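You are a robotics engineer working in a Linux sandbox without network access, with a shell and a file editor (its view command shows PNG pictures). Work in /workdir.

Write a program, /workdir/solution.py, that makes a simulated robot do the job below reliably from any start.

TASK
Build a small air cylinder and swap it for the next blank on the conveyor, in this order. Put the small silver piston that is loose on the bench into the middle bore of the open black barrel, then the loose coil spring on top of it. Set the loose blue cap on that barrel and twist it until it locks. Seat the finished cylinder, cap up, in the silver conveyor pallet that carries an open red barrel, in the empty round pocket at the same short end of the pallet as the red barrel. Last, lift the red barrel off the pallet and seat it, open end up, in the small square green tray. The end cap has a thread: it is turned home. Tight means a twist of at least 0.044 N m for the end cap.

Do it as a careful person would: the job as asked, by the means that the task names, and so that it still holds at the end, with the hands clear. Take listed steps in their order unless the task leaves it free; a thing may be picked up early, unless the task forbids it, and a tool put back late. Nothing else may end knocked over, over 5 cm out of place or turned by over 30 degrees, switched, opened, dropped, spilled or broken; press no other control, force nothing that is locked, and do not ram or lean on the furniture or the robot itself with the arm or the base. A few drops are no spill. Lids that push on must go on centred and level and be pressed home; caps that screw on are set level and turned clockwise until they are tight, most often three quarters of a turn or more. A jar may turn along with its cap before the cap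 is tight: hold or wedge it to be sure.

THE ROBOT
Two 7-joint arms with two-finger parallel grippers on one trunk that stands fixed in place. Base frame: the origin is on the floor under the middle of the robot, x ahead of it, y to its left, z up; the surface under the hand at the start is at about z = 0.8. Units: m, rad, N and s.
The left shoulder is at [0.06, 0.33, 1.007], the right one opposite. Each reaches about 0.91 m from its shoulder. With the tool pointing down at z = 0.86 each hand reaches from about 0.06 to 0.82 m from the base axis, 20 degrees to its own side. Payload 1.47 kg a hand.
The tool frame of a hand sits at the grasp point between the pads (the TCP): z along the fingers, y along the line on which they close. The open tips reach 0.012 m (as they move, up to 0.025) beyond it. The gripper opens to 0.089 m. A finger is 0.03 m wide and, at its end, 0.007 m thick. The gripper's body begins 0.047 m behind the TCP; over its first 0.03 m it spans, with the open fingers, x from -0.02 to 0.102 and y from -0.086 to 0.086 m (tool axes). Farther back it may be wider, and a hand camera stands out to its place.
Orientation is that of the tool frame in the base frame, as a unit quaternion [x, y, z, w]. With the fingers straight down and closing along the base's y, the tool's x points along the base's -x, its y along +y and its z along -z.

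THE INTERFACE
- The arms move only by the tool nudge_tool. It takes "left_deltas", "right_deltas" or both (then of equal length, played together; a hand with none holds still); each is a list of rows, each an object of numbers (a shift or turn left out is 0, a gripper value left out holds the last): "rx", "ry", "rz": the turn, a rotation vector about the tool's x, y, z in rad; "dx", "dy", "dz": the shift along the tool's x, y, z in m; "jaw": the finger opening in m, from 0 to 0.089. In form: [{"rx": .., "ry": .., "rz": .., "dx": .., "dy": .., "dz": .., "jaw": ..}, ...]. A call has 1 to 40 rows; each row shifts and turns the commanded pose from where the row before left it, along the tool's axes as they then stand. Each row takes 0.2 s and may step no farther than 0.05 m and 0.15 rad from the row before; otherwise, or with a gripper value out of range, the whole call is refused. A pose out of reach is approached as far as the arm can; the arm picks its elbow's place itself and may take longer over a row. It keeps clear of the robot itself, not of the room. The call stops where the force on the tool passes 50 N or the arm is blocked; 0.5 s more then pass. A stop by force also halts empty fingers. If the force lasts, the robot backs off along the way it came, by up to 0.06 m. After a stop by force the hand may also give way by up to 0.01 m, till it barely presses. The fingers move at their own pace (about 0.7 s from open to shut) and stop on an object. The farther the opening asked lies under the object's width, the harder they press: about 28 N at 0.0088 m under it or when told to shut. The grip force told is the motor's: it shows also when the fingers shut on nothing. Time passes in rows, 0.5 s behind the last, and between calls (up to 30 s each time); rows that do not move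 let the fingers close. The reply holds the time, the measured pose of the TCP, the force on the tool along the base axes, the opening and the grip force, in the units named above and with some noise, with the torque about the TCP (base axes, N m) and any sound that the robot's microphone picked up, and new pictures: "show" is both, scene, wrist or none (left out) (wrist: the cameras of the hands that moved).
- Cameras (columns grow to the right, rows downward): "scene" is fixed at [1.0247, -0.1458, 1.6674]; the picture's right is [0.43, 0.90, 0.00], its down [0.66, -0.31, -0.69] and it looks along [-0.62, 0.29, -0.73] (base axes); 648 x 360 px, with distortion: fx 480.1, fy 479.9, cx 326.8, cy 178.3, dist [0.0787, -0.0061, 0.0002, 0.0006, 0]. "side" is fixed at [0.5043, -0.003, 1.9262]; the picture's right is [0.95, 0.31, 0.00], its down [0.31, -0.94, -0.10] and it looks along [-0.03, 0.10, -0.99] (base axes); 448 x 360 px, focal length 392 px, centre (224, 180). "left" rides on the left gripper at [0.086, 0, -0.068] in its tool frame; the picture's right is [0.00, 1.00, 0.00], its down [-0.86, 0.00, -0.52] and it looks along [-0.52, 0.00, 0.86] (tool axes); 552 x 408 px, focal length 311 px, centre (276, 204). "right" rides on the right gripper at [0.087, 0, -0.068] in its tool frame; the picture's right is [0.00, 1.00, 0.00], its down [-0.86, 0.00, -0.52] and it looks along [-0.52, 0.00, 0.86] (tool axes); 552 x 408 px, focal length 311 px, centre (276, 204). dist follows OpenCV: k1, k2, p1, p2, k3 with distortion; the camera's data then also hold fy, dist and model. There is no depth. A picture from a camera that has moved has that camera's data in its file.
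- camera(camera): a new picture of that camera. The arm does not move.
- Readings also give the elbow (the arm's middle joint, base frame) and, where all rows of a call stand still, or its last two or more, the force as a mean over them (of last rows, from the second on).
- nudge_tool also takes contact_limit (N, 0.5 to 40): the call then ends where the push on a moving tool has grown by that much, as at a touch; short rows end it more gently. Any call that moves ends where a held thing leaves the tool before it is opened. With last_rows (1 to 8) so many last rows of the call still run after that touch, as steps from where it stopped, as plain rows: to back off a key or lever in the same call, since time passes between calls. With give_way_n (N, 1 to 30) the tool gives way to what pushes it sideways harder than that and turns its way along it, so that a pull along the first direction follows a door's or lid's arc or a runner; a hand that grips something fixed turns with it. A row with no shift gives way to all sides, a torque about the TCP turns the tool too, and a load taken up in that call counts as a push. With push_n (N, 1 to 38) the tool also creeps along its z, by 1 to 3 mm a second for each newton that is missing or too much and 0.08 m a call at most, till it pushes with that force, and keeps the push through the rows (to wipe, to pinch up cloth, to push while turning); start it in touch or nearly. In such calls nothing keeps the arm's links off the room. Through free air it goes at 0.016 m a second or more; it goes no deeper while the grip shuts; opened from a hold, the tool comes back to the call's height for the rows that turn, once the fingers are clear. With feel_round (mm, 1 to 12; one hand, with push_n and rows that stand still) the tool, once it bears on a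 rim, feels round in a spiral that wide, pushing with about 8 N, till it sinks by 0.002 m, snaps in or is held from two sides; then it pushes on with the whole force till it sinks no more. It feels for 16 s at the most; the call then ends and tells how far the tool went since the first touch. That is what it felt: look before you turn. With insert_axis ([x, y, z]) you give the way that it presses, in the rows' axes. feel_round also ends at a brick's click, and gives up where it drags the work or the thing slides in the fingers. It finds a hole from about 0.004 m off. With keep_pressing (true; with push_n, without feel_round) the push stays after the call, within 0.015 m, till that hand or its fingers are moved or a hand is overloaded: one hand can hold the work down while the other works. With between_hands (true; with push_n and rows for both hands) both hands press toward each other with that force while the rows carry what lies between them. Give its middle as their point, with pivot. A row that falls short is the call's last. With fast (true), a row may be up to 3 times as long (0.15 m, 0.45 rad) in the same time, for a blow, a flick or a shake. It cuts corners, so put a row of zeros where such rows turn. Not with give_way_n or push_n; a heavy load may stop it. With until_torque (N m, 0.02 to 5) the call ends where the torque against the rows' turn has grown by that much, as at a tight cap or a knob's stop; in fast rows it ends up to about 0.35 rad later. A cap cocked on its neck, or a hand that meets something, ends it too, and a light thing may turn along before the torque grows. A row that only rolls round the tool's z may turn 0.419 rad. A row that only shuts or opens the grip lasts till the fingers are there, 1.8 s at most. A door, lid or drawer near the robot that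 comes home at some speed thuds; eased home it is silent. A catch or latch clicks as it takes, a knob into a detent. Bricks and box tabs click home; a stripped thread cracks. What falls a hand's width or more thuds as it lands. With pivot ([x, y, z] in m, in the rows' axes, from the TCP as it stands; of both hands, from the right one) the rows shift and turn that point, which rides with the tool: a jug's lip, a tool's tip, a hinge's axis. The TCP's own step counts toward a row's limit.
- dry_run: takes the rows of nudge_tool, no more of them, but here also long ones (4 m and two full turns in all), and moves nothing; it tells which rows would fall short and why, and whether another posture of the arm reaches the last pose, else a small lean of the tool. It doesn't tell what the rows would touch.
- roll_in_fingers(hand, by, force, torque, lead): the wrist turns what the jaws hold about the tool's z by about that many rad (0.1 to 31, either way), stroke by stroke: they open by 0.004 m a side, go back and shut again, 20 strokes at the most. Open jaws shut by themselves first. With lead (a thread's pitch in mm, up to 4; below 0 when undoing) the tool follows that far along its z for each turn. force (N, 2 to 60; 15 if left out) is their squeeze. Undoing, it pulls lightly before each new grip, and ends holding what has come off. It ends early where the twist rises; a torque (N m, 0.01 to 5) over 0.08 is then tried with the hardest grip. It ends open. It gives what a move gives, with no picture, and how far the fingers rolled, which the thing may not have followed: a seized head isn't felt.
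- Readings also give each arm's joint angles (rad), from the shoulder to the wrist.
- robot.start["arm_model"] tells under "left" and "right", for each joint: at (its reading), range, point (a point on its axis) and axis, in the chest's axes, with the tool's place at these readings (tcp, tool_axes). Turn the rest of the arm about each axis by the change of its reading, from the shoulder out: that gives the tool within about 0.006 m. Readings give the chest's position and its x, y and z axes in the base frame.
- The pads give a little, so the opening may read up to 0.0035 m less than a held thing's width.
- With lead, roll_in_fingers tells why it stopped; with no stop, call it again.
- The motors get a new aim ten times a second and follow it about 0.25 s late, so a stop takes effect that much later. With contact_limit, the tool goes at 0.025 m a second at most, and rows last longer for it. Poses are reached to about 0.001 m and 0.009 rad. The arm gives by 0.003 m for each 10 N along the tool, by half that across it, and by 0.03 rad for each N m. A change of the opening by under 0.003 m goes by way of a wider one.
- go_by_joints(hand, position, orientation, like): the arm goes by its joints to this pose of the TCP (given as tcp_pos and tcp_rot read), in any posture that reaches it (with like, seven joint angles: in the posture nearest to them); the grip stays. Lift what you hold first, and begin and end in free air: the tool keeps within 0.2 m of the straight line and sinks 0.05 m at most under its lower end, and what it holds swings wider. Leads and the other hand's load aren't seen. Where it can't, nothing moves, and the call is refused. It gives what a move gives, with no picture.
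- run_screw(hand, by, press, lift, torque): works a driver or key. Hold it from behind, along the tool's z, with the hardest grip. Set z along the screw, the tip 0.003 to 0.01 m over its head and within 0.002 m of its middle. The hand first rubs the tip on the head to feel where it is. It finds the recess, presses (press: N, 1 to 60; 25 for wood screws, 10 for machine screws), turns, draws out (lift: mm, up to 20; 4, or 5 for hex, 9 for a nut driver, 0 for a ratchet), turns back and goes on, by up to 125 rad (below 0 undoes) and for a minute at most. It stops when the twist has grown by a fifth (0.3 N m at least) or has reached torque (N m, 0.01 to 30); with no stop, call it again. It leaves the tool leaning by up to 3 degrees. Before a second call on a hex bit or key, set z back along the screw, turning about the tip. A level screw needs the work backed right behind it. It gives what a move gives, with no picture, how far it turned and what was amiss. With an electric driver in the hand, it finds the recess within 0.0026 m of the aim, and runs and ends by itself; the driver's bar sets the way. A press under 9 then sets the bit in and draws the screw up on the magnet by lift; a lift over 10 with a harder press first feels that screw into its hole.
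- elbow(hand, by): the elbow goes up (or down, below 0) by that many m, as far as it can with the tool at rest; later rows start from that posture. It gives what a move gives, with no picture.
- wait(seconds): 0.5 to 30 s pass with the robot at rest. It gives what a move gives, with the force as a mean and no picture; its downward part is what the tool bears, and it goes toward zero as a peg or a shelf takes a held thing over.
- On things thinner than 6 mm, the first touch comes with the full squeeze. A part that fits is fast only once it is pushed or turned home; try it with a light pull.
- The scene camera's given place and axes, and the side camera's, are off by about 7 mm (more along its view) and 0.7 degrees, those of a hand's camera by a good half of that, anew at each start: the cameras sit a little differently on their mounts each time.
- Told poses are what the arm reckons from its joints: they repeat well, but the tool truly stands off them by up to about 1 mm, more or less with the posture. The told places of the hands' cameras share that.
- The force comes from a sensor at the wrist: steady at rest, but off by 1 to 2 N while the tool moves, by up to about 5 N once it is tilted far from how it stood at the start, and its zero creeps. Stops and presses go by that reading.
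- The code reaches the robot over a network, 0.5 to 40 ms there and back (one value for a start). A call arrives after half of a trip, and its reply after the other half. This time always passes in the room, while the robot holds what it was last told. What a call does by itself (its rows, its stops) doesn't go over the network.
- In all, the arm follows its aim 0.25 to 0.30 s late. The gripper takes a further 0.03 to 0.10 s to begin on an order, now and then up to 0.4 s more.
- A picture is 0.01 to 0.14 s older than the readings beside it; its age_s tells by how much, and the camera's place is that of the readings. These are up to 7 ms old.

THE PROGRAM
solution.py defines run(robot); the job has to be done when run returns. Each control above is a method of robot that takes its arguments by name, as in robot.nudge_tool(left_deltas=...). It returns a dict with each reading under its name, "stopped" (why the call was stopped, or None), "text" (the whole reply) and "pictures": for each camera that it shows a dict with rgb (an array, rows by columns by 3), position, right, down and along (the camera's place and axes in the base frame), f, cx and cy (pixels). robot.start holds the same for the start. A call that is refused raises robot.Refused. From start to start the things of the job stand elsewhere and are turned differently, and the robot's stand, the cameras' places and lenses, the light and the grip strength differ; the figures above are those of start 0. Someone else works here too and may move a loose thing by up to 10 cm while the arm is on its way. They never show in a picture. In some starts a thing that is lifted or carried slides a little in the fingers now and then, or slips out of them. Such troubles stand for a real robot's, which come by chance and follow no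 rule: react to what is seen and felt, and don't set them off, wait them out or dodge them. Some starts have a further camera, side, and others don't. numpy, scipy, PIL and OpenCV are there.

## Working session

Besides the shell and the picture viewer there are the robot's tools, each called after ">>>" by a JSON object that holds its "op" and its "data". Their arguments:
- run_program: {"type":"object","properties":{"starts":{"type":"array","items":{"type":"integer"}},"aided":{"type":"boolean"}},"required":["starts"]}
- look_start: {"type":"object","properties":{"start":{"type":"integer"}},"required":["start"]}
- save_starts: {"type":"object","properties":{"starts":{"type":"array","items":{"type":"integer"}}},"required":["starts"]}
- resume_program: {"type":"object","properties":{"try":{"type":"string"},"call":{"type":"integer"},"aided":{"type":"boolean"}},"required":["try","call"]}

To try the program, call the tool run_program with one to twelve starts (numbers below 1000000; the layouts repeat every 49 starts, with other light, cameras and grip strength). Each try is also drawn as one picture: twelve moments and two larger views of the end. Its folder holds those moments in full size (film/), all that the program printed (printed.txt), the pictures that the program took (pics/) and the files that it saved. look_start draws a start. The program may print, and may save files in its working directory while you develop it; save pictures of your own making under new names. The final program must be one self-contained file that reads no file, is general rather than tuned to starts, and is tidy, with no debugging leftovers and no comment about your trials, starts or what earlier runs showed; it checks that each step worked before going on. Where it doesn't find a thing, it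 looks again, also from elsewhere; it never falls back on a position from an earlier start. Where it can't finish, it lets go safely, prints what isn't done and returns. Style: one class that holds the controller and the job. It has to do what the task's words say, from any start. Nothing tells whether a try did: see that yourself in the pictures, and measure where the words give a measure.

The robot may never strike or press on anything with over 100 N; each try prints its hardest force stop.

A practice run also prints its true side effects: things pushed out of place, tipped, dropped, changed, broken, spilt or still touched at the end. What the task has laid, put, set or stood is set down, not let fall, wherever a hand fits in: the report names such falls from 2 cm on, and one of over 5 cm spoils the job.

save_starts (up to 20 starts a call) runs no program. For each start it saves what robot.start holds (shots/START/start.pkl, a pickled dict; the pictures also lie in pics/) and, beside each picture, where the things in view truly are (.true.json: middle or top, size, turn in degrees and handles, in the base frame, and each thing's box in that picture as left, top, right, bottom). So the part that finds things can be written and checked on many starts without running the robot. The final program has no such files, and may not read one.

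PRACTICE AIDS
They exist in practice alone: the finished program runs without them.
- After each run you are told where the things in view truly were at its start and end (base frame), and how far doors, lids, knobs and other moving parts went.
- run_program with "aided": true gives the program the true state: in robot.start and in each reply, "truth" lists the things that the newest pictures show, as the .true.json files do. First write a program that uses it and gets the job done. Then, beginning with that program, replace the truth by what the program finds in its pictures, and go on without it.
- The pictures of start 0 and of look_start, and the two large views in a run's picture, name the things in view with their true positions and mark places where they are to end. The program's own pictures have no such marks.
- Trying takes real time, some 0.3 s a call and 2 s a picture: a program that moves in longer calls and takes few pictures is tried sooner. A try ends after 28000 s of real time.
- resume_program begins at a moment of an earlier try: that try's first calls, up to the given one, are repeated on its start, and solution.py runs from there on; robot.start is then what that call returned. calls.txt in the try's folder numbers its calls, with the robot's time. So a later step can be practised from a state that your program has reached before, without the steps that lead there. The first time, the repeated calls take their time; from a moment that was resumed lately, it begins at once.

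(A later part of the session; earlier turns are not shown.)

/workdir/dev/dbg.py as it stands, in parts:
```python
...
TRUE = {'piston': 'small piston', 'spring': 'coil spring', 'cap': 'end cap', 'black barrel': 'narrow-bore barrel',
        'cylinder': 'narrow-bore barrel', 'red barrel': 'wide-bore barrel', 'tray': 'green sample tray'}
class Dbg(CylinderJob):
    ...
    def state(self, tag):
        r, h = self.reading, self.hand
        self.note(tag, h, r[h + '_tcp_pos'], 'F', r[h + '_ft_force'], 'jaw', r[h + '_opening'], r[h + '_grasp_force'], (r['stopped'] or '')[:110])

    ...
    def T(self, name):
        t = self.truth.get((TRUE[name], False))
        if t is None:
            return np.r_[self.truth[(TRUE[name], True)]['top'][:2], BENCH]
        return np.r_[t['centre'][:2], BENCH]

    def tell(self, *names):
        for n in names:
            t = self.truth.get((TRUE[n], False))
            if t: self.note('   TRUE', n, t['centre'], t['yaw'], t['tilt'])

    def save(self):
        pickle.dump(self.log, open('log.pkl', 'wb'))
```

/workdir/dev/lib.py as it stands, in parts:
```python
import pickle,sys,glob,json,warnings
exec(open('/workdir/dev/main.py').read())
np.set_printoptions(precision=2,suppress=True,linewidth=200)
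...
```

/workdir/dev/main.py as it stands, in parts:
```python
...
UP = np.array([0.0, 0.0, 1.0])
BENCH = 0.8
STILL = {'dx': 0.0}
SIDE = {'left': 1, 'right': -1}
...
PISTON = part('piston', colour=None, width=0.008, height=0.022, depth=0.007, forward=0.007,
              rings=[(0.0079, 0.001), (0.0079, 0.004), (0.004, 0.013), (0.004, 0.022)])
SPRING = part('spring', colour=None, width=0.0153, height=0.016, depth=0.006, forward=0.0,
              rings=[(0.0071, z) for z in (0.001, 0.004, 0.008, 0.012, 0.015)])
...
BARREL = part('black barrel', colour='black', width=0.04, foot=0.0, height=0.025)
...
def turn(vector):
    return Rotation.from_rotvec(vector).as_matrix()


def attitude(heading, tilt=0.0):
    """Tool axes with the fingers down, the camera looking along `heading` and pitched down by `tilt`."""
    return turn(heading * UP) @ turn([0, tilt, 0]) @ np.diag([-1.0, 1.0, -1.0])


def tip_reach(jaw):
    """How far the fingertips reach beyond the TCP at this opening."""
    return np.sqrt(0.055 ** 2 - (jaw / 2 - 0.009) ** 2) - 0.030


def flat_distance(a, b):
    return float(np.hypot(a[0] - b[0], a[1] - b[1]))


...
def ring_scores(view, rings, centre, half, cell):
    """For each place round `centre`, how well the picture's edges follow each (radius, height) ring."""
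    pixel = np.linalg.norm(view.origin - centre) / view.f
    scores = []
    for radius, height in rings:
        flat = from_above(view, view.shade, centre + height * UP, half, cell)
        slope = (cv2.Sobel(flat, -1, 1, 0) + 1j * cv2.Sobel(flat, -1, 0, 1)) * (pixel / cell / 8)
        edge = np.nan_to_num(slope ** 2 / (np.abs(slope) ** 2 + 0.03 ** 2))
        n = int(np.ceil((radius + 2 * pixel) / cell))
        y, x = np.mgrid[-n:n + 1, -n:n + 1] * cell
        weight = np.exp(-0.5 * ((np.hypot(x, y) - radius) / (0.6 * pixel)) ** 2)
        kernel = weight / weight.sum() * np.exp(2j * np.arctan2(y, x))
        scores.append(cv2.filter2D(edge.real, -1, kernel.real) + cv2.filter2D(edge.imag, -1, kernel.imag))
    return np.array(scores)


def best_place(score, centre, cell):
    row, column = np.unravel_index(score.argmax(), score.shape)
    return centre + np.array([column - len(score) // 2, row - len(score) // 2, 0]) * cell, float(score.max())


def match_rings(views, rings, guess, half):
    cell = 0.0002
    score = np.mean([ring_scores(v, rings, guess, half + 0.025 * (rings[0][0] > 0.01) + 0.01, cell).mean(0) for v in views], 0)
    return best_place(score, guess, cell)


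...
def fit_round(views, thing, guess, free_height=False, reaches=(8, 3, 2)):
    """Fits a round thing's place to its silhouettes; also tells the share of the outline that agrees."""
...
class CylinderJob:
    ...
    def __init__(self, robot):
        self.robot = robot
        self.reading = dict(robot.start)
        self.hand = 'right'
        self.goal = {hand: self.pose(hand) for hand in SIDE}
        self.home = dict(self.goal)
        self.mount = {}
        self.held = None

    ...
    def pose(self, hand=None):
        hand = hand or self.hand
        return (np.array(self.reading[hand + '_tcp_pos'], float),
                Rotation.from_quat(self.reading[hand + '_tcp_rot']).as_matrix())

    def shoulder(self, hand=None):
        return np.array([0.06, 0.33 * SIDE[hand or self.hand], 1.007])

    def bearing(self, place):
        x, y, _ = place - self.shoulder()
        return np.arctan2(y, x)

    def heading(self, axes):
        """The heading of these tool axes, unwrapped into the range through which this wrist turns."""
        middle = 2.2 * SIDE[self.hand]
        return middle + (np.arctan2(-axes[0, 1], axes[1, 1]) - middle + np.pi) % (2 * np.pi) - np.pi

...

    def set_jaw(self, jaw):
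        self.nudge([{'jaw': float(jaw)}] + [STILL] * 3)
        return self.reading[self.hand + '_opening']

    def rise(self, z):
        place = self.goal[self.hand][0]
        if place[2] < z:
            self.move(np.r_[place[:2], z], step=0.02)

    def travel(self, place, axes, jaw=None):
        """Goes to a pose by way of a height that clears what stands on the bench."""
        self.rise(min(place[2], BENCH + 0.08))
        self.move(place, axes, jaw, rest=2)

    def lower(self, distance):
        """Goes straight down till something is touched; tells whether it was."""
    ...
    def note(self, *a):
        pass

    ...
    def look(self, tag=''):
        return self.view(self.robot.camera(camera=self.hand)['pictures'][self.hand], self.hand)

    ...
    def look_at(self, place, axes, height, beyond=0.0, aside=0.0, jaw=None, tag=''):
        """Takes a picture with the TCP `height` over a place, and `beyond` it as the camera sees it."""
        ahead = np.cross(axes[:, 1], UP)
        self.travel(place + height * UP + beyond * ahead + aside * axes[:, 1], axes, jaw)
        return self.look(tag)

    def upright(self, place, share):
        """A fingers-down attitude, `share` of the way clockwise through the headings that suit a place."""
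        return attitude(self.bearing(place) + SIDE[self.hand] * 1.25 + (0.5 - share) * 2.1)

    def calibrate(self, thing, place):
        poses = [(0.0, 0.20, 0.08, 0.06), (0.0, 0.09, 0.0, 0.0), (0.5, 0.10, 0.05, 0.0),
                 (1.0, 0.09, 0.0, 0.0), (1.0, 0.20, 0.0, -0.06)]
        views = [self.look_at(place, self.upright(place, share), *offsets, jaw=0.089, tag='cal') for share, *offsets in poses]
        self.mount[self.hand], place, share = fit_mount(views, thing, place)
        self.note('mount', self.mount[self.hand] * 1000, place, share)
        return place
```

View /workdir/pics/z.png

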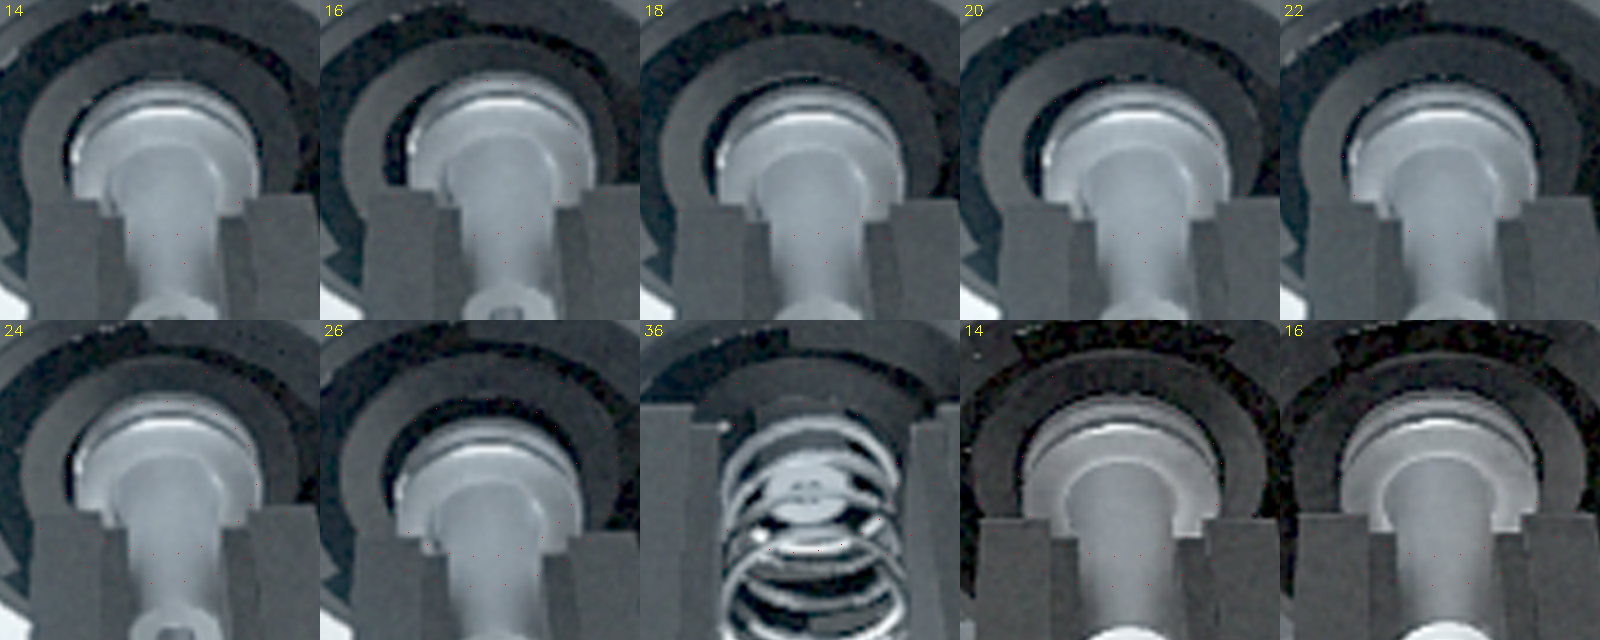

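```bash
cd /workdir; python - <<'EOF'
s=open('dev/main.py').read()
a=s.index('    def heading(self, axes):'); b=s.index('    def set_jaw')
s=s[:a]+'''    def heading(self, place, axes, wrist=0.0):
        """The heading of tool axes, unwrapped to lie near the one that this angle of the last joint gives."""
        near = self.bearing(place) + np.pi + SIDE[self.hand] * wrist
        return near + (np.arctan2(-axes[0, 1], axes[1, 1]) - near + np.pi) % (2 * np.pi) - np.pi

    def nudge(self, rows, **options):
        """Plays rows; tells whether they were stopped early."""
        reply = self.robot.nudge_tool(**{self.hand + '_deltas': rows}, **options)
        self.reading.update(reply)
        short = 'out of reach' in reply['text']
        if reply['stopped'] or short or 'push_n' in options:
            self.goal[self.hand] = self.pose()
        if short:
            raise RuntimeError('a pose is out of reach')
        return bool(reply['stopped'])

    def move(self, place, axes=None, jaw=None, step=0.04, rest=0, **options):
        """Moves the TCP along a straight line; tells whether it was stopped on the way."""
        start, first = self.goal[self.hand]
        wrist = self.reading[self.hand + '_joint angles'][6]
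        swing = 0.0 if axes is None else self.heading(place, axes) - self.heading(start, first, wrist)
        axes = first if axes is None else axes
        lean = Rotation.from_matrix(first.T @ turn(-swing * UP) @ axes).as_rotvec()
        count = int(max(np.linalg.norm(place - start) / step, (abs(swing) + np.linalg.norm(lean)) / 0.14)) + 1
        path = [turn(swing * s * UP) @ first @ turn(lean * s) for s in np.linspace(0, 1, count + 1)]
        rows = []
        for before, after in zip(path, path[1:]):
            values = np.r_[before.T @ (place - start) / count, Rotation.from_matrix(before.T @ after).as_rotvec()]
            rows.append(dict(zip(('dx', 'dy', 'dz', 'rx', 'ry', 'rz'), values.tolist())))
        if jaw is not None:
            rows[0]['jaw'] = float(jaw)
        rows += [STILL] * rest
        self.goal[self.hand] = (np.array(place, float), axes)
        return any(self.nudge(rows[i:i + 40], **options) for i in range(0, len(rows), 40))

    def park(self):
        """Takes the hand up and out to its own side."""
        self.rise(1.1)
        side = SIDE[self.hand]
        place = self.shoulder() + [0.27, 0.23 * side, 0.2]
        self.move(place, self.facing(place, 120), 0.089)

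    def use(self, hand):
        """Parks the other hand and brings this one in, with its elbow up."""
        if hand == self.hand:
            return
        for self.hand in ('left' if hand == 'right' else 'right', hand):
            self.park()
            self.reading.update(self.robot.elbow(hand=self.hand, by=0.1))
            self.state('parked'); self.note(self.reading[self.hand + '_joint angles'], self.reading[self.hand + '_elbow'], self.reading['text'][-200:])

'''+s[b:]
a=s.index('    def upright'); b=s.index('    def calibrate')
s=s[:a]+'''    def facing(self, place, swing, tilt=0.0):
        """A fingers-down attitude with the camera `swing` degrees round from the shoulder's side of a place."""
        return attitude(self.bearing(place) + SIDE[self.hand] * np.radians(swing), tilt)

'''+s[b:]
s=s.replace('''[(0.0, 0.20, 0.08, 0.06), (0.0, 0.09, 0.0, 0.0), (0.5, 0.10, 0.05, 0.0),
                 (1.0, 0.09, 0.0, 0.0), (1.0, 0.20, 0.0, -0.06)]''','''[(170, 0.20, 0.04, 0.05), (170, 0.09, 0.0, 0.0), (110, 0.10, 0.045, 0.0),
                 (50, 0.09, 0.0, 0.0), (50, 0.20, 0.0, -0.05)]''').replace('self.upright(place, share), *offsets, jaw=0.089, tag=\'cal\') for share,','self.facing(place, swing), *offsets, jaw=0.089, tag=\'cal\') for swing,')
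s=s.replace("self.hand = 'right'\n","self.hand = None\n").replace("        self.home = dict(self.goal)\n","")
s=s.replace("edge = np.nan_to_num(slope ** 2 / (np.abs(slope) ** 2 + 0.03 ** 2))","slope = np.nan_to_num(slope)\n        edge = slope ** 2 / (np.abs(slope) ** 2 + 0.03 ** 2)")
open('dev/main.py','w').write(s)
EOF
cat > dev/x1.py <<'EOF'


def run(robot):
    j = Dbg(robot)
    try:
        B = j.T('black barrel')
        j.use('left' if B[1] > 0.15 else 'right')
        B = j.calibrate(BARREL, B); j.tell('black barrel')
        for P in (PISTON, SPRING):
            for k in range(2):
                p = j.T(P.name)
                vs = [j.look_at(p, j.facing(p, 150), 0.08, jaw=0.089, tag=P.name)]
                if flat_distance(p, j.T(P.name)) < 0.002: break
            A = j.facing(p, 60)
            vs.append(j.look_at(p, A, 0.08, 0.06, tag=P.name))
            vs.append(j.look_at(p, A, 0.08, tag=P.name))
            q, s = match_rings(vs, P.rings, p, 0.005); j.note((q - p) * 1000, s)
            z = P.height - P.depth + tip_reach(P.width)
            j.move(q + (z + 0.02) * UP - A[:, 0] * -P.forward * -1, jaw=P.width + 0.016, rest=2)
            j.move(q + z * UP - A[:, 0] * P.forward, step=0.005, contact_limit=3, rest=1)
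            j.set_jaw(max(P.width - 0.005, 0.002)); j.state('grip'); j.note(j.reading[j.hand+'_joint angles'])
            t, R = j.pose(); g = R.T @ (q - t); j.note('grip', g * 1000); g[1] = 0
            j.held = (P, g)
            j.rise(BENCH + 0.055 + g[2])
            A = j.facing(B, 80)
            v = j.look_at(B, A, 0.055 + g[2], 0.035, tag='target')
            B, s = fit_round([v], BARREL, j.T('black barrel'))
            for off,fr,F in (([0, 0],2,4), ([0.7, 0],2,4), ([0, 0.7],1,4), ([-1.0, 0.5],2,2), ([0, -1.5],3,6)):
                j.move(B + 0.026 * UP + A @ [off[0] / 1000, off[1] / 1000, 0] - A @ g, A, rest=2)
                v = j.look('hover'); b, s = fit_round([v], BARREL, B, reaches=(4, 2)); j.note('barrel', (b - B) * 1000, s); B = b; j.tell(P.name)
                j.nudge([STILL] * 2, push_n=F, feel_round=fr); j.state(f'feel {off} {fr} {F}')
                t, R = j.pose(); bottom = (t + R @ g); j.note('bottom', (bottom - B) * 1000)
                v = j.look('felt'); j.tell(P.name)
                if off[1] != -1.5: j.rise(BENCH + 0.028 + g[2])
            j.set_jaw(P.width + 0.01); j.held = None
            j.look_at(B, A, 0.08, jaw=0.089, tag='check'); j.look_at(B, A, 0.08, 0.06, tag='check'); j.tell(P.name, 'black barrel')
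    finally:
        j.save()
EOF
cat dev/main.py dev/dbg.py dev/x1.py > solution.py
```

```text
(no output)
```

>>> {"op": "run_program", "data": {"starts": [1,25], "aided": true}}

```text
start 1: the program ran to its end; ended at 239 s after 99 calls; force stops 0; side effects: none; picture: runs/015_start1/film.png
truly, at the start (base frame, m): small piston middle [0.299, -0.091, 0.811], turned 175.0 degrees; barrel black top [0.435, -0.058, 0.802], turned -64.0 degrees; coil spring middle [0.398, -0.296, 0.808], turned -66.0 degrees; narrow-bore barrel middle [0.435, -0.058, 0.812], turned -27.0 degrees; pallet 07 front left pocket top [0.711, 0.224, 0.965], turned -90.0 degrees; wide-bore barrel middle [0.711, 0.158, 0.977], turned -80.0 degrees; green sample tray top [0.573, 0.002, 0.804], turned -173.0 degrees
truly, at the end (base frame, m): small piston middle [0.434, -0.051, 0.813], turned 145.0 degrees; barrel black top [0.434, -0.051, 0.802], turned -66.0 degrees; coil spring middle [0.442, -0.058, 0.831], turned -58.0 degrees; narrow-bore barrel middle [0.434, -0.051, 0.812], turned -29.0 degrees; pallet 07 front left pocket top [0.711, 0.224, 0.965], turned -90.0 degrees; wide-bore barrel middle [0.711, 0.158, 0.977], turned -80.0 degrees; green sample tray top [0.573, 0.002, 0.804], turned -173.0 degrees; relay module middle [0.6, -0.128, 0.821], turned -78.0 degrees; end cap middle [0.43, -0.203, 0.804], turned -90.0 degrees; green sample tray middle [0.573, 0.002, 0.805], turned -173.0 degrees; left data plug middle [0.714, -0.039, 0.856], turned -90.0 degrees; left data plug back screw middle [0.738, -0.039, 0.864], turned to 0.0 degrees (shut 0.0, open 720.0); breaker box door middle [0.261, -0.133, 0.65], turned to 0.0 degrees (shut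 0.0, open 100.0); left data cable middle [0.76, -0.042, 0.651]; right data plug middle [0.727, -0.395, 0.856], turned -90.0 degrees; workpiece pallet middle [0.767, 0.191, 0.951], turned -90.0 degrees
truly, parts that move: belt stop button slides from 0 (shut) to 3 (open) mm: -0 at the start, -0 to -0 on the way, -0 at the end; cap feed button slides from 0 (shut) to 3 (open) mm: -0 at the start, -0 to -0 on the way, -0 at the end; belt start button slides from 0 (shut) to 3 (open) mm: -0 at the start, -0 to -0 on the way, -0 at the end; spring feed button slides from 0 (shut) to 3 (open) mm: -0 at the start, -0 to -0 on the way, -0 at the end; left data plug back screw turns from 0 (shut) to 720 (open) degrees: 0 at the start, 0 to 0 on the way, 0 at the end; breaker box door turns from 0 (shut) to 100 (open) degrees: 0 at the start, 0 to 0 on the way, 0 at the end; main switch turns from 0 (shut) to 90 (open) degrees: 90 at the start, 90 to 90 on the way, 90 at the end; left data plug front screw turns from 0 (shut) to 720 (open) degrees: 0 at the start, 0 to 0 on the way, 0 at the end

start 25: the program ran to its end; ended at 260 s after 101 calls; force stops 0; side effects: none; picture: runs/015_start25/film.png
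truly, at the start (base frame, m): small piston middle [0.506, 0.024, 0.811], turned 1.0 degrees; barrel black top [0.308, 0.293, 0.802], turned 45.0 degrees; coil spring middle [0.31, 0.127, 0.808], turned 33.0 degrees; narrow-bore barrel middle [0.308, 0.293, 0.812], turned 82.0 degrees; pallet 07 front left pocket top [0.344, 0.732, 0.965], turned -45.0 degrees; wide-bore barrel middle [0.391, 0.685, 0.977], turned -35.0 degrees; green sample tray top [0.424, 0.426, 0.804], turned 135.0 degrees; end cap middle [0.431, 0.148, 0.804], turned -45.0 degrees
truly, at the end (base frame, m): small piston middle [0.302, 0.281, 0.813], turned 58.0 degrees; barrel black top [0.303, 0.28, 0.802], turned 36.0 degrees; coil spring middle [0.306, 0.291, 0.831], turned 64.0 degrees; narrow-bore barrel middle [0.303, 0.28, 0.812], turned 73.0 degrees; pallet 07 front left pocket top [0.344, 0.732, 0.965], turned -45.0 degrees; wide-bore barrel middle [0.391, 0.685, 0.977], turned -35.0 degrees; green sample tray top [0.424, 0.426, 0.804], turned 135.0 degrees; green sample tray middle [0.424, 0.426, 0.805], turned 135.0 degrees; relay module middle [0.498, 0.321, 0.821], turned -33.0 degrees; end cap middle [0.431, 0.148, 0.804], turned -45.0 degrees; left data plug middle [0.532, 0.548, 0.856], turned -45.0 degrees; breaker box door middle [0.279, 0.161, 0.65], turned to 0.0 degrees (shut 0.0, open 100.0); left data cable middle [0.567, 0.579, 0.651]; workpiece pallet middle [0.407, 0.748, 0.951], turned -45.0 degrees
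truly, parts that move: circuit breaker turns from 0 (shut) to 50 (open) degrees: 50 at the start, 50 to 50 on the way, 50 at the end; breaker box door turns from 0 (shut) to 100 (open) degrees: 0 at the start, 0 to 0 on the way, 0 at the end; belt start button slides from 0 (shut) to 3 (open) mm: -0 at the start, -0 to -0 on the way, -0 at the end; left data plug front screw turns from 0 (shut) to 720 (open) degrees: 0 at the start, 0 to 0 on the way, 0 at the end; belt stop button slides from 0 (shut) to 3 (open) mm: -0 at the start, -0 to -0 on the way, -0 at the end; cap feed button slides from 0 (shut) to 3 (open) mm: -0 at the start, -0 to -0 on the way, -0 at the end; main switch turns from 0 (shut) to 90 (open) degrees: 90 at the start, 90 to 90 on the way, 90 at the end; spring feed button slides from 0 (shut) to 3 (open) mm: -0 at the start, -0 to -0 on the way, -0 at the end
```

```bash
cd /workdir; for s in 1 25; do grep -v " look \| msg \|STOP" runs/015_start$s/say.txt | cut -c1-260; done
```

```text
   5.4 parked left [0.329, 0.5599, 1.2066] F [0.0, -0.3, 0.2] jaw 0.0889 0.1 
   5.4 [-0.106, -0.353, -0.431, 1.653, -0.15, 1.806, -0.892] [0.0021, 0.3457, 1.2979] s: [1.347, -0.457, -0.536, 1.513, -0.253, 2.012, -2.393]
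right_elbow: [0.0659, -0.4231, 1.2901]
chest position: [-0.0001, 0.0001, 1.007]
chest axes: [[1.0, 0.0, 0.0], [0.0, 1.0, 0.0], [0.0, 0.0, 1.0]]
  11.4 parked right [0.3313, -0.5598, 1.2071] F [0.0, 0.2, 0.3] jaw 0.0889 0.1 
  11.4 [-0.091, -0.346, -0.442, 1.646, -0.152, 1.81, -0.887] [0.003, -0.347, 1.299] _elbow: [0.003, -0.347, 1.299]
right hand out of reach, approached as far as the arm can: row 1
chest position: [-0.0001, 0.0001, 1.007]
chest axes: [[1.0, 0.0, 0.0], [0.0, 1.0, 0.0], [0.0, 0.0, 1.0]]
  23.6 mount [-3.8177 -1.4174  4.6945  3.6129 -3.7566  3.1417] [ 0.436  -0.0572  0.8   ] 0.9071
  23.6    TRUE black barrel [0.435, -0.058, 0.812] -27.0 0
  31.7 [1.  1.2 0. ] 0.3471
  36.5 grip right [0.3069, -0.0919, 0.8403] F [-0.1, 0.1, 0.0] jaw 0.008 12.9 
  36.5 [0.335, -0.225, 0.445, 2.663, 0.15, 0.691, -2.229]
  36.5 grip [ 7.1485  0.4356 40.309 ]
  40.8 barrel [-0.0613  0.0489 -0.0001] 0.7857
  40.8    TRUE piston [0.435, -0.057, 0.837] 147.0 1
  59.7     ['the right tool went since the first touch: [0.0014, 0.0018, 0.0001]']
  59.7 feel [0, 0] 2 4 right [0.4427, -0.0603, 0.8507] F [-0.5, 0.8, 3.8] jaw 0.008 13.4 
  59.7 bottom [ 1.8742  1.6142 10.365 ]
  59.7    TRUE piston [0.437, -0.056, 0.821] 147.0 0
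  61.6 barrel [ 1.3058  1.7397 -0.0001] 0.7976
  61.6    TRUE piston [0.434, -0.057, 0.836] 147.0 0
  80.3     ['the right tool went since the first touch: [0.0003, 0.0013, -0.0123]']
  80.3 feel [0.7, 0] 2 4 right [0.4411, -0.0601, 0.8507] F [0.1, 0.3, 0.4] jaw 0.0077 13.8 stopped in row 2 (right hand): it sank and bears again, or is held from two sides; the commanded pose is now t
  80.3 bottom [-1.2645  0.0051 10.386 ]
  80.3    TRUE piston [0.435, -0.056, 0.823] 153.0 2
  82.2 barrel [-1.5855 -0.3641 -0.0001] 0.7976
  82.2    TRUE piston [0.437, -0.055, 0.838] 152.0 2
  99.8     ['the right tool went since the first touch: [-0.0005, -0.0006, -0.0109]']
  99.8 feel [0, 0.7] 1 4 right [0.4432, -0.0602, 0.8506] F [0.1, 0.2, 0.9] jaw 0.0077 12.8 stopped in row 2 (right hand): it sank and bears again, or is held from two sides; the commanded pose is now t
  99.8 bottom [ 2.5778  0.3039 10.2704]
  99.8    TRUE piston [0.437, -0.056, 0.824] 151.0 6
 101.7 barrel [ 2.9843 -0.0624 -0.0001] 0.8095
 101.7    TRUE piston [0.436, -0.057, 0.84] 151.0 5
 122.5     ['the right tool went since the first touch: [0.0017, 0.0015, 0.0001]']
 122.5 feel [-1.0, 0.5] 2 2 right [0.444, -0.0591, 0.8507] F [-0.9, -0.1, 2.8] jaw 0.0077 13.6 
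 122.5 bottom [ 0.2678  1.4642 10.3862]
 122.5    TRUE piston [0.438, -0.055, 0.824] 151.0 5
 124.5 barrel [ 0.6401  0.529  -0.0001] 0.7976
 124.5    TRUE piston [0.437, -0.059, 0.84] 151.0 5
 132.4     ['the right tool went since the first touch: [-0.0005, 0.0034, -0.0095]']
 132.4 feel [0, -1.5] 3 6 right [0.4431, -0.0591, 0.8506] F [-0.2, -0.5, 0.6] jaw 0.0077 13.4 stopped in row 2 (right hand): it sank and bears again, or is held from two sides; the commanded pose is now t
 132.4 bottom [-0.943   0.889  10.2399]
 132.4    TRUE piston [0.438, -0.055, 0.826] 152.0 14
 137.4    TRUE piston [0.44, -0.056, 0.813] 144.0 0
 137.4    TRUE black barrel [0.439, -0.056, 0.812] -27.0 0
 146.4 [1.  0.2 0. ] 0.4587
 151.1 grip right [0.3987, -0.2959, 0.8344] F [-0.2, 0.0, 0.0] jaw 0.015 14.4 
 151.1 [0.113, -0.197, -0.012, 2.679, -0.005, 0.663, -2.087]
 151.1 grip [-0.1842  0.4263 34.3983]
 155.7 barrel [ 0.0896 -0.1727 -0.0001] 0.7619
 155.7    TRUE spring [0.439, -0.055, 0.833] -55.0 0
 159.5     ['the right tool went since the first touch: [-0.0004, -0.0006, -0.0063]']
 159.5 feel [0, 0] 2 4 right [0.44, -0.055, 0.8511] F [0.0, -0.3, 0.3] jaw 0.015 14.1 stopped in row 2 (right hand): it sank and bears again, or is held from two sides; the commanded pose is now t
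 159.5 bottom [-0.1622  0.2233 16.7023]
 159.5    TRUE spring [0.44, -0.056, 0.825] -55.0 1
 161.4 barrel [-0.6921  0.6845 -0.0001] 0.7381
 161.4    TRUE spring [0.44, -0.056, 0.834] -55.0 1
 179.6     ['the right tool went since the first touch: [0.0011, -0.0021, 0.0]']
 179.6 feel [0.7, 0] 2 4 right [0.4416, -0.057, 0.8508] F [-0.1, -0.2, 3.9] jaw 0.015 14.1 
 179.6 bottom [ 1.95   -2.5379 16.4017]
 179.6    TRUE spring [0.441, -0.058, 0.825] -56.0 1
 181.4 barrel [ 1.7042 -2.4256 -0.0001] 0.6667
 181.4    TRUE spring [0.439, -0.055, 0.833] -55.0 1
 198.6     ['the right tool went since the first touch: [0.0003, -0.0007, -0.0015]']
 198.6 feel [0, 0.7] 1 4 right [0.4405, -0.0548, 0.8572] F [0.0, 0.7, 3.5] jaw 0.015 14.1 
 198.6 bottom [-0.6491  2.226  22.8027]
 198.6    TRUE spring [0.44, -0.055, 0.832] -58.0 6
 200.5 barrel [ 1.7787  0.0238 -0.0001] 0.7381
 200.5    TRUE spring [0.441, -0.059, 0.832] -56.0 6
 214.5     ['the right tool went since the first touch: [-0.003, 0.0009, -0.0057]']
 214.5 feel [-1.0, 0.5] 2 2 right [0.4389, -0.0569, 0.8508] F [0.3, -0.1, 1.2] jaw 0.015 14.3 stopped in row 2 (right hand): it sank and bears again, or is held from two sides; the commanded pose is now t
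 214.5 bottom [-4.3227 -0.0737 16.402 ]
 214.5    TRUE spring [0.438, -0.058, 0.826] -57.0 7
 216.4 barrel [-2.4061 -1.1984  0.    ] 0.3571
 216.4    TRUE spring [0.442, -0.058, 0.836] -57.0 7
 233.8     ['the right tool went since the first touch: [0.0003, -0.0002, -0.0047]']
 233.8 feel [0, -1.5] 3 6 right [0.4431, -0.0573, 0.853] F [0.1, 0.2, 5.4] jaw 0.015 14.2 
 233.8 bottom [ 2.526   0.7733 18.6025]
 233.8    TRUE spring [0.442, -0.058, 0.831] -59.0 11
 239.2    TRUE spring [0.442, -0.058, 0.831] -58.0 11
 239.2    TRUE black barrel [0.434, -0.051, 0.812] -29.0 0
   6.0 parked right [0.3297, -0.5601, 1.2074] F [0.1, 0.0, -0.2] jaw 0.0888 0.1 
   6.0 [-0.351, -0.318, -0.26, 1.648, -0.086, 1.805, -0.958] [0.0149, -0.328, 1.3008] elbow: [0.0149, -0.328, 1.3008]
right hand out of reach, approached as far as the arm can: row 1
chest position: [0.0002, 0.0001, 1.007]
chest axes: [[1.0, 0.0, 0.0], [0.0, 1.0, 0.0], [0.0, 0.0, 1.0]]
  12.4 parked left [0.3305, 0.5598, 1.207] F [0.1, -0.1, 0.0] jaw 0.0888 0.1 
  12.4 [-0.155, -0.342, -0.398, 1.651, -0.133, 1.805, -0.904] [0.0051, 0.3419, 1.299] es: [-0.349, -0.318, -0.262, 1.646, -0.086, 1.805, -0.958]
right_elbow: [0.0149, -0.328, 1.3008]
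chest position: [0.0001, 0.0001, 1.007]
chest axes: [[1.0, 0.0, 0.0], [0.0, 1.0, 0.0], [0.0, 0.0, 1.0]]
  24.2 mount [ 1.0674  3.7099  3.2464  1.8575  4.2693 -4.7869] [0.3078 0.2935 0.8   ] 0.9595
  24.2    TRUE black barrel [0.308, 0.293, 0.812] 82.0 0
  32.1 [-0.2  0.6  0. ] 0.3337
  36.9 grip left [0.5115, 0.0265, 0.839] F [0.3, 0.0, 0.2] jaw 0.0081 22.5 
  36.9 [0.291, 0.419, 0.332, 1.901, -0.178, 0.855, -1.984]
  36.9 grip [ 5.9221  0.5599 39.0092]
  42.2 barrel [-0.4875  0.1313 -0.0001] 0.8095
  42.2    TRUE piston [0.308, 0.293, 0.836] 48.0 1
  61.0     ['the left tool went since the first touch: [-0.0009, -0.0001, 0.0001]']
  61.0 feel [0, 0] 2 4 left [0.3096, 0.2988, 0.8499] F [0.2, -1.3, 5.3] jaw 0.0081 23.1 
  61.0 bottom [ 0.1145 -0.4148 10.872 ]
  61.0    TRUE piston [0.308, 0.293, 0.822] 48.0 1
  63.0 barrel [-1.5684  0.0242 -0.0001] 0.7857
  63.0    TRUE piston [0.306, 0.293, 0.835] 48.0 1
  81.6     ['the left tool went since the first touch: [0.0017, -0.0008, -0.0001]']
  81.6 feel [0.7, 0] 2 4 left [0.3109, 0.2987, 0.8499] F [0.1, 0.5, 3.0] jaw 0.0081 22.1 
  81.6 bottom [ 2.7629 -0.6175 10.894 ]
  81.6    TRUE piston [0.309, 0.293, 0.822] 48.0 0
  83.6 barrel [ 1.5113 -0.174  -0.0001] 0.7857
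  83.6    TRUE piston [0.306, 0.293, 0.837] 49.0 1
  91.8     ['the left tool went since the first touch: [0.0011, 0.0008, -0.012]']
  91.8 feel [0, 0.7] 1 4 left [0.3093, 0.3002, 0.8498] F [0.1, -0.2, 0.6] jaw 0.0081 23.0 stopped in row 2 (left hand): it sank and bears again, or is held from two sides; the commanded pose is now th
  91.8 bottom [-0.1731  1.065  10.7843]
  91.8    TRUE piston [0.307, 0.294, 0.822] 54.0 2
  93.8 barrel [-1.7744  1.0218 -0.0001] 0.8214
  93.8    TRUE piston [0.307, 0.294, 0.837] 53.0 2
 114.4     ['the left tool went since the first touch: [0.0, -0.0013, -0.0001]']
 114.4 feel [-1.0, 0.5] 2 2 left [0.3098, 0.2988, 0.8497] F [0.9, 0.4, 2.3] jaw 0.0081 23.0 
 114.4 bottom [ 1.9366 -1.1862 10.6684]
 114.4    TRUE piston [0.307, 0.293, 0.822] 52.0 1
 116.4 barrel [ 0.3278 -1.0506 -0.0001] 0.7976
 116.4    TRUE piston [0.306, 0.293, 0.837] 54.0 1
 134.6     ['the left tool went since the first touch: [-0.0018, 0.0014, 0.0002]']
 134.6 feel [0, -1.5] 3 6 left [0.3069, 0.301, 0.8498] F [0.0, -3.0, 7.8] jaw 0.0075 23.2 
 134.6 bottom [-0.926   1.5238 10.8304]
 134.6    TRUE piston [0.305, 0.295, 0.822] 55.0 2
 140.2    TRUE piston [0.304, 0.294, 0.813] 56.0 0
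 140.2    TRUE black barrel [0.303, 0.294, 0.812] 77.0 0
 149.3 [-0.4  0.8  0. ] 0.5056
 154.7 grip left [0.368, 0.1006, 0.8307] F [0.1, 0.1, 0.1] jaw 0.0152 16.4 
 154.7 [0.234, -0.051, 0.408, 2.532, 0.03, 0.66, -2.121]
 154.7 grip [-2.9741 -2.2669 30.6937]
 159.4 barrel [ 0.0003  0.1735 -0.    ] 0.6429
 159.4    TRUE spring [0.301, 0.297, 0.832] 70.0 1
 176.2     ['the left tool went since the first touch: [-0.0001, -0.0002, -0.0014]']
 176.2 feel [0, 0] 2 4 left [0.3002, 0.2937, 0.8531] F [0.3, -0.5, 4.0] jaw 0.0152 16.1 
 176.2 bottom [-1.8651  1.1257 22.3982]
 176.2    TRUE spring [0.301, 0.296, 0.832] 69.0 8
 178.2 barrel [0.7928 0.2684 0.    ] 0.2976
 178.2    TRUE spring [0.302, 0.295, 0.834] 68.0 8
 195.6     ['the left tool went since the first touch: [0.0004, 0.0014, -0.0011]']
 195.6 feel [0.7, 0] 2 4 left [0.3025, 0.2935, 0.8521] F [0.0, 0.8, 4.1] jaw 0.0152 15.6 
 195.6 bottom [-0.2983  0.7652 21.4098]
 195.6    TRUE spring [0.303, 0.296, 0.831] 65.0 8
 197.6 barrel [-0.5829 -1.6759 -0.    ] 0.25
 197.6    TRUE spring [0.303, 0.296, 0.835] 68.0 8
 215.0     ['the left tool went since the first touch: [-0.0008, 0.0017, -0.0006]']
 215.0 feel [0, 0.7] 1 4 left [0.3025, 0.2947, 0.8518] F [0.4, -0.9, 4.0] jaw 0.0152 15.8 
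 215.0 bottom [ 0.117   3.6053 21.1016]
 215.0    TRUE spring [0.303, 0.297, 0.831] 66.0 9
 217.0 barrel [-0.2867  0.1159  0.    ] 0.2857
 217.0    TRUE spring [0.302, 0.294, 0.834] 64.0 9
 234.8     ['the left tool went since the first touch: [-0.0013, -0.0011, -0.0002]']
 234.8 feel [-1.0, 0.5] 2 2 left [0.3, 0.291, 0.8519] F [0.8, 0.1, 0.7] jaw 0.0152 16.3 
 234.8 bottom [-1.9862  0.0252 21.2272]
 234.8    TRUE spring [0.301, 0.293, 0.832] 65.0 8
 236.9 barrel [0.7193 0.2676 0.    ] 0.3452
 236.9    TRUE spring [0.304, 0.293, 0.836] 63.0 9
 254.3     ['the left tool went since the first touch: [0.0013, -0.0019, -0.0007]']
 254.3 feel [0, -1.5] 3 6 left [0.3053, 0.2888, 0.8508] F [1.3, 0.4, 5.4] jaw 0.0152 16.8 
 254.3 bottom [ 2.7425 -2.8609 20.0933]
 254.3    TRUE spring [0.306, 0.291, 0.831] 64.0 11
 259.9    TRUE spring [0.306, 0.291, 0.831] 64.0 11
 259.9    TRUE black barrel [0.303, 0.28, 0.812] 73.0 0
```

```bash
cd /workdir; python - <<'EOF'
s=open('dev/main.py').read()
s=s.replace('''        self.goal[self.hand] = (np.array(place, float), axes)
        return any(self.nudge(rows[i:i + 40], **options) for i in range(0, len(rows), 40))
''','''        self.goal[self.hand] = (np.array(place, float), axes)
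        return any(self.nudge(rows[i:i + 40], **options) for i in range(0, len(rows), 40))

    def go(self, place, axes=None, jaw=None):
        """Moves through free air and comes to rest; takes up any offset that a touch has left in the commanded pose."""
        for _ in range(2):
            if self.move(place, axes, jaw, rest=2):
                raise RuntimeError('the hand was stopped on its way')
            axes = self.goal[self.hand][1]
            at, now = self.pose()
            if np.linalg.norm(at - place) < 0.0012 and Rotation.from_matrix(now.T @ axes).magnitude() < 0.012:
                return
            self.note('resync', (at - place) * 1000, Rotation.from_matrix(now.T @ axes).magnitude())
            self.goal[self.hand] = (at, now)
''')
s=s.replace("self.move(place, axes, jaw, rest=2)\n\n    def lower","self.go(place, axes, jaw)\n\n    def lower")
s=s.replace("            self.reading.update(self.robot.elbow(hand=self.hand, by=0.1))\n            self.state('parked'); self.note(self.reading[self.hand + '_joint angles'], self.reading[self.hand + '_elbow'], self.reading['text'][-200:])\n","")
open('dev/main.py','w').write(s)
s=open('dev/x1.py').read()
a=s.index('            for off,fr,F'); b=s.index('            j.set_jaw(P.width + 0.01)')
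s=s[:a]+'''            for off,F in (([0, 0],5), ([0.7, 0],5), ([0, 0.7],5), ([-1.0, 0],5), ([0, -1.3],5), ([0, 1.3],8), ([-1.8, 0],8), ([0,0],3), ([0,0],8)):
                j.go(B + 0.026 * UP + A @ [off[0] / 1000, off[1] / 1000, 0] - A @ g, A)
                v = j.look('hover'); b, s = fit_round([v], BARREL, B, reaches=(4, 2)); moved=(b - B) * 1000; B = b
                t, R = j.pose(); c=t+R@g
                rings=[(.0015,.022)] if P.name=='piston' else [(.0071,.0005),(.0071,.0155)]
                S=ring_scores(v,rings,c,0.014,0.0001).mean(0); n=len(S)//2; S=S[n-20:n+21,n-20:n+21]
                seen=(R.T@((best_place(S,c,0.0001)[0]-b)*[1,1,0]))[:2]*1000
                st=j.move(j.goal[j.hand][0]-(P.height-P.depth-0.001)*UP,step=0.001,contact_limit=F)
                t, R = j.pose(); bottom = (t + R @ g)
                j.note('barrel moved',moved[:2].round(1),'OFF',off,F,'seen',seen.round(1),'bottom',((bottom - B) * 1000).round(1),j.reading[j.hand+'_ft_force'],st and 'BLOCKED', 'tilt',j.truth[(TRUE[P.name],False)]['tilt'])
                if st and not hasattr(j,'said'): j.said=1; j.note(j.reading['stopped'])
                if (off,F) != ([0,0],8): j.rise(BENCH + 0.028 + g[2])
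'''+s[b:]
open('dev/x1.py','w').write(s)
EOF
cat dev/main.py dev/dbg.py dev/x1.py > solution.py
```

```text
(no output)
```

>>> {"op": "run_program", "data": {"starts": [1,25], "aided": true}}

```text
start 1: the program ran to its end; ended at 148 s after 122 calls; force stops 0; side effects: none; picture: runs/016_start1/film.png
truly, at the start (base frame, m): small piston middle [0.299, -0.091, 0.811], turned 175.0 degrees; barrel black top [0.435, -0.058, 0.802], turned -64.0 degrees; coil spring middle [0.398, -0.296, 0.808], turned -66.0 degrees; narrow-bore barrel middle [0.435, -0.058, 0.812], turned -27.0 degrees; pallet 07 front left pocket top [0.711, 0.224, 0.965], turned -90.0 degrees; wide-bore barrel middle [0.711, 0.158, 0.977], turned -80.0 degrees; green sample tray top [0.573, 0.002, 0.804], turned -173.0 degrees
truly, at the end (base frame, m): small piston middle [0.434, -0.058, 0.813], turned 145.0 degrees; barrel black top [0.434, -0.058, 0.802], turned -64.0 degrees; coil spring middle [0.426, -0.36, 0.808], turned -71.0 degrees; narrow-bore barrel middle [0.434, -0.058, 0.812], turned -27.0 degrees; pallet 07 front left pocket top [0.711, 0.224, 0.965], turned -90.0 degrees; wide-bore barrel middle [0.711, 0.158, 0.977], turned -80.0 degrees; green sample tray top [0.573, 0.002, 0.804], turned -173.0 degrees; end cap middle [0.43, -0.203, 0.804], turned -90.0 degrees; relay module middle [0.6, -0.128, 0.821], turned -78.0 degrees; green sample tray middle [0.573, 0.002, 0.805], turned -173.0 degrees; left data plug middle [0.714, -0.039, 0.856], turned -90.0 degrees; left data plug back screw middle [0.738, -0.039, 0.864], turned to 0.0 degrees (shut 0.0, open 720.0); breaker box door middle [0.261, -0.133, 0.65], turned to 0.0 degrees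 (shut 0.0, open 100.0); left data cable middle [0.76, -0.042, 0.651]; right data plug middle [0.727, -0.395, 0.856], turned -90.0 degrees; workpiece pallet middle [0.767, 0.191, 0.951], turned -90.0 degrees
truly, parts that move: belt stop button slides from 0 (shut) to 3 (open) mm: -0 at the start, -0 to -0 on the way, -0 at the end; cap feed button slides from 0 (shut) to 3 (open) mm: -0 at the start, -0 to -0 on the way, -0 at the end; belt start button slides from 0 (shut) to 3 (open) mm: -0 at the start, -0 to -0 on the way, -0 at the end; spring feed button slides from 0 (shut) to 3 (open) mm: -0 at the start, -0 to -0 on the way, -0 at the end; left data plug back screw turns from 0 (shut) to 720 (open) degrees: 0 at the start, 0 to 0 on the way, 0 at the end; breaker box door turns from 0 (shut) to 100 (open) degrees: 0 at the start, 0 to 0 on the way, 0 at the end; main switch turns from 0 (shut) to 90 (open) degrees: 90 at the start, 90 to 90 on the way, 90 at the end; left data plug front screw turns from 0 (shut) to 720 (open) degrees: 0 at the start, 0 to 0 on the way, 0 at the end

start 25: the program ran to its end; ended at 151 s after 123 calls; force stops 0; side effects: none; picture: runs/016_start25/film.png
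truly, at the start (base frame, m): small piston middle [0.506, 0.024, 0.811], turned 1.0 degrees; barrel black top [0.308, 0.293, 0.802], turned 45.0 degrees; coil spring middle [0.31, 0.127, 0.808], turned 33.0 degrees; narrow-bore barrel middle [0.308, 0.293, 0.812], turned 82.0 degrees; pallet 07 front left pocket top [0.344, 0.732, 0.965], turned -45.0 degrees; wide-bore barrel middle [0.391, 0.685, 0.977], turned -35.0 degrees; green sample tray top [0.424, 0.426, 0.804], turned 135.0 degrees; end cap middle [0.431, 0.148, 0.804], turned -45.0 degrees
truly, at the end (base frame, m): small piston middle [0.308, 0.293, 0.813], turned 59.0 degrees; barrel black top [0.308, 0.293, 0.802], turned 45.0 degrees; coil spring middle [0.308, 0.293, 0.815], turned 81.0 degrees; narrow-bore barrel middle [0.308, 0.293, 0.812], turned 82.0 degrees; pallet 07 front left pocket top [0.344, 0.732, 0.965], turned -45.0 degrees; wide-bore barrel middle [0.391, 0.685, 0.977], turned -35.0 degrees; green sample tray top [0.424, 0.426, 0.804], turned 135.0 degrees; green sample tray middle [0.424, 0.426, 0.805], turned 135.0 degrees; relay module middle [0.498, 0.321, 0.821], turned -33.0 degrees; end cap middle [0.431, 0.148, 0.804], turned -45.0 degrees; left data plug middle [0.532, 0.548, 0.856], turned -45.0 degrees; breaker box door middle [0.279, 0.161, 0.65], turned to 0.0 degrees (shut 0.0, open 100.0); left data cable middle [0.567, 0.579, 0.651]; workpiece pallet middle [0.407, 0.748, 0.951], turned -45.0 degrees
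truly, parts that move: circuit breaker turns from 0 (shut) to 50 (open) degrees: 50 at the start, 50 to 50 on the way, 50 at the end; breaker box door turns from 0 (shut) to 100 (open) degrees: 0 at the start, 0 to 0 on the way, 0 at the end; belt start button slides from 0 (shut) to 3 (open) mm: -0 at the start, -0 to -0 on the way, -0 at the end; left data plug front screw turns from 0 (shut) to 720 (open) degrees: 0 at the start, 0 to 0 on the way, 0 at the end; belt stop button slides from 0 (shut) to 3 (open) mm: -0 at the start, -0 to -0 on the way, -0 at the end; cap feed button slides from 0 (shut) to 3 (open) mm: -0 at the start, -0 to -0 on the way, -0 at the end; main switch turns from 0 (shut) to 90 (open) degrees: 90 at the start, 90 to 90 on the way, 90 at the end; spring feed button slides from 0 (shut) to 3 (open) mm: -0 at the start, -0 to -0 on the way, -0 at the end
```

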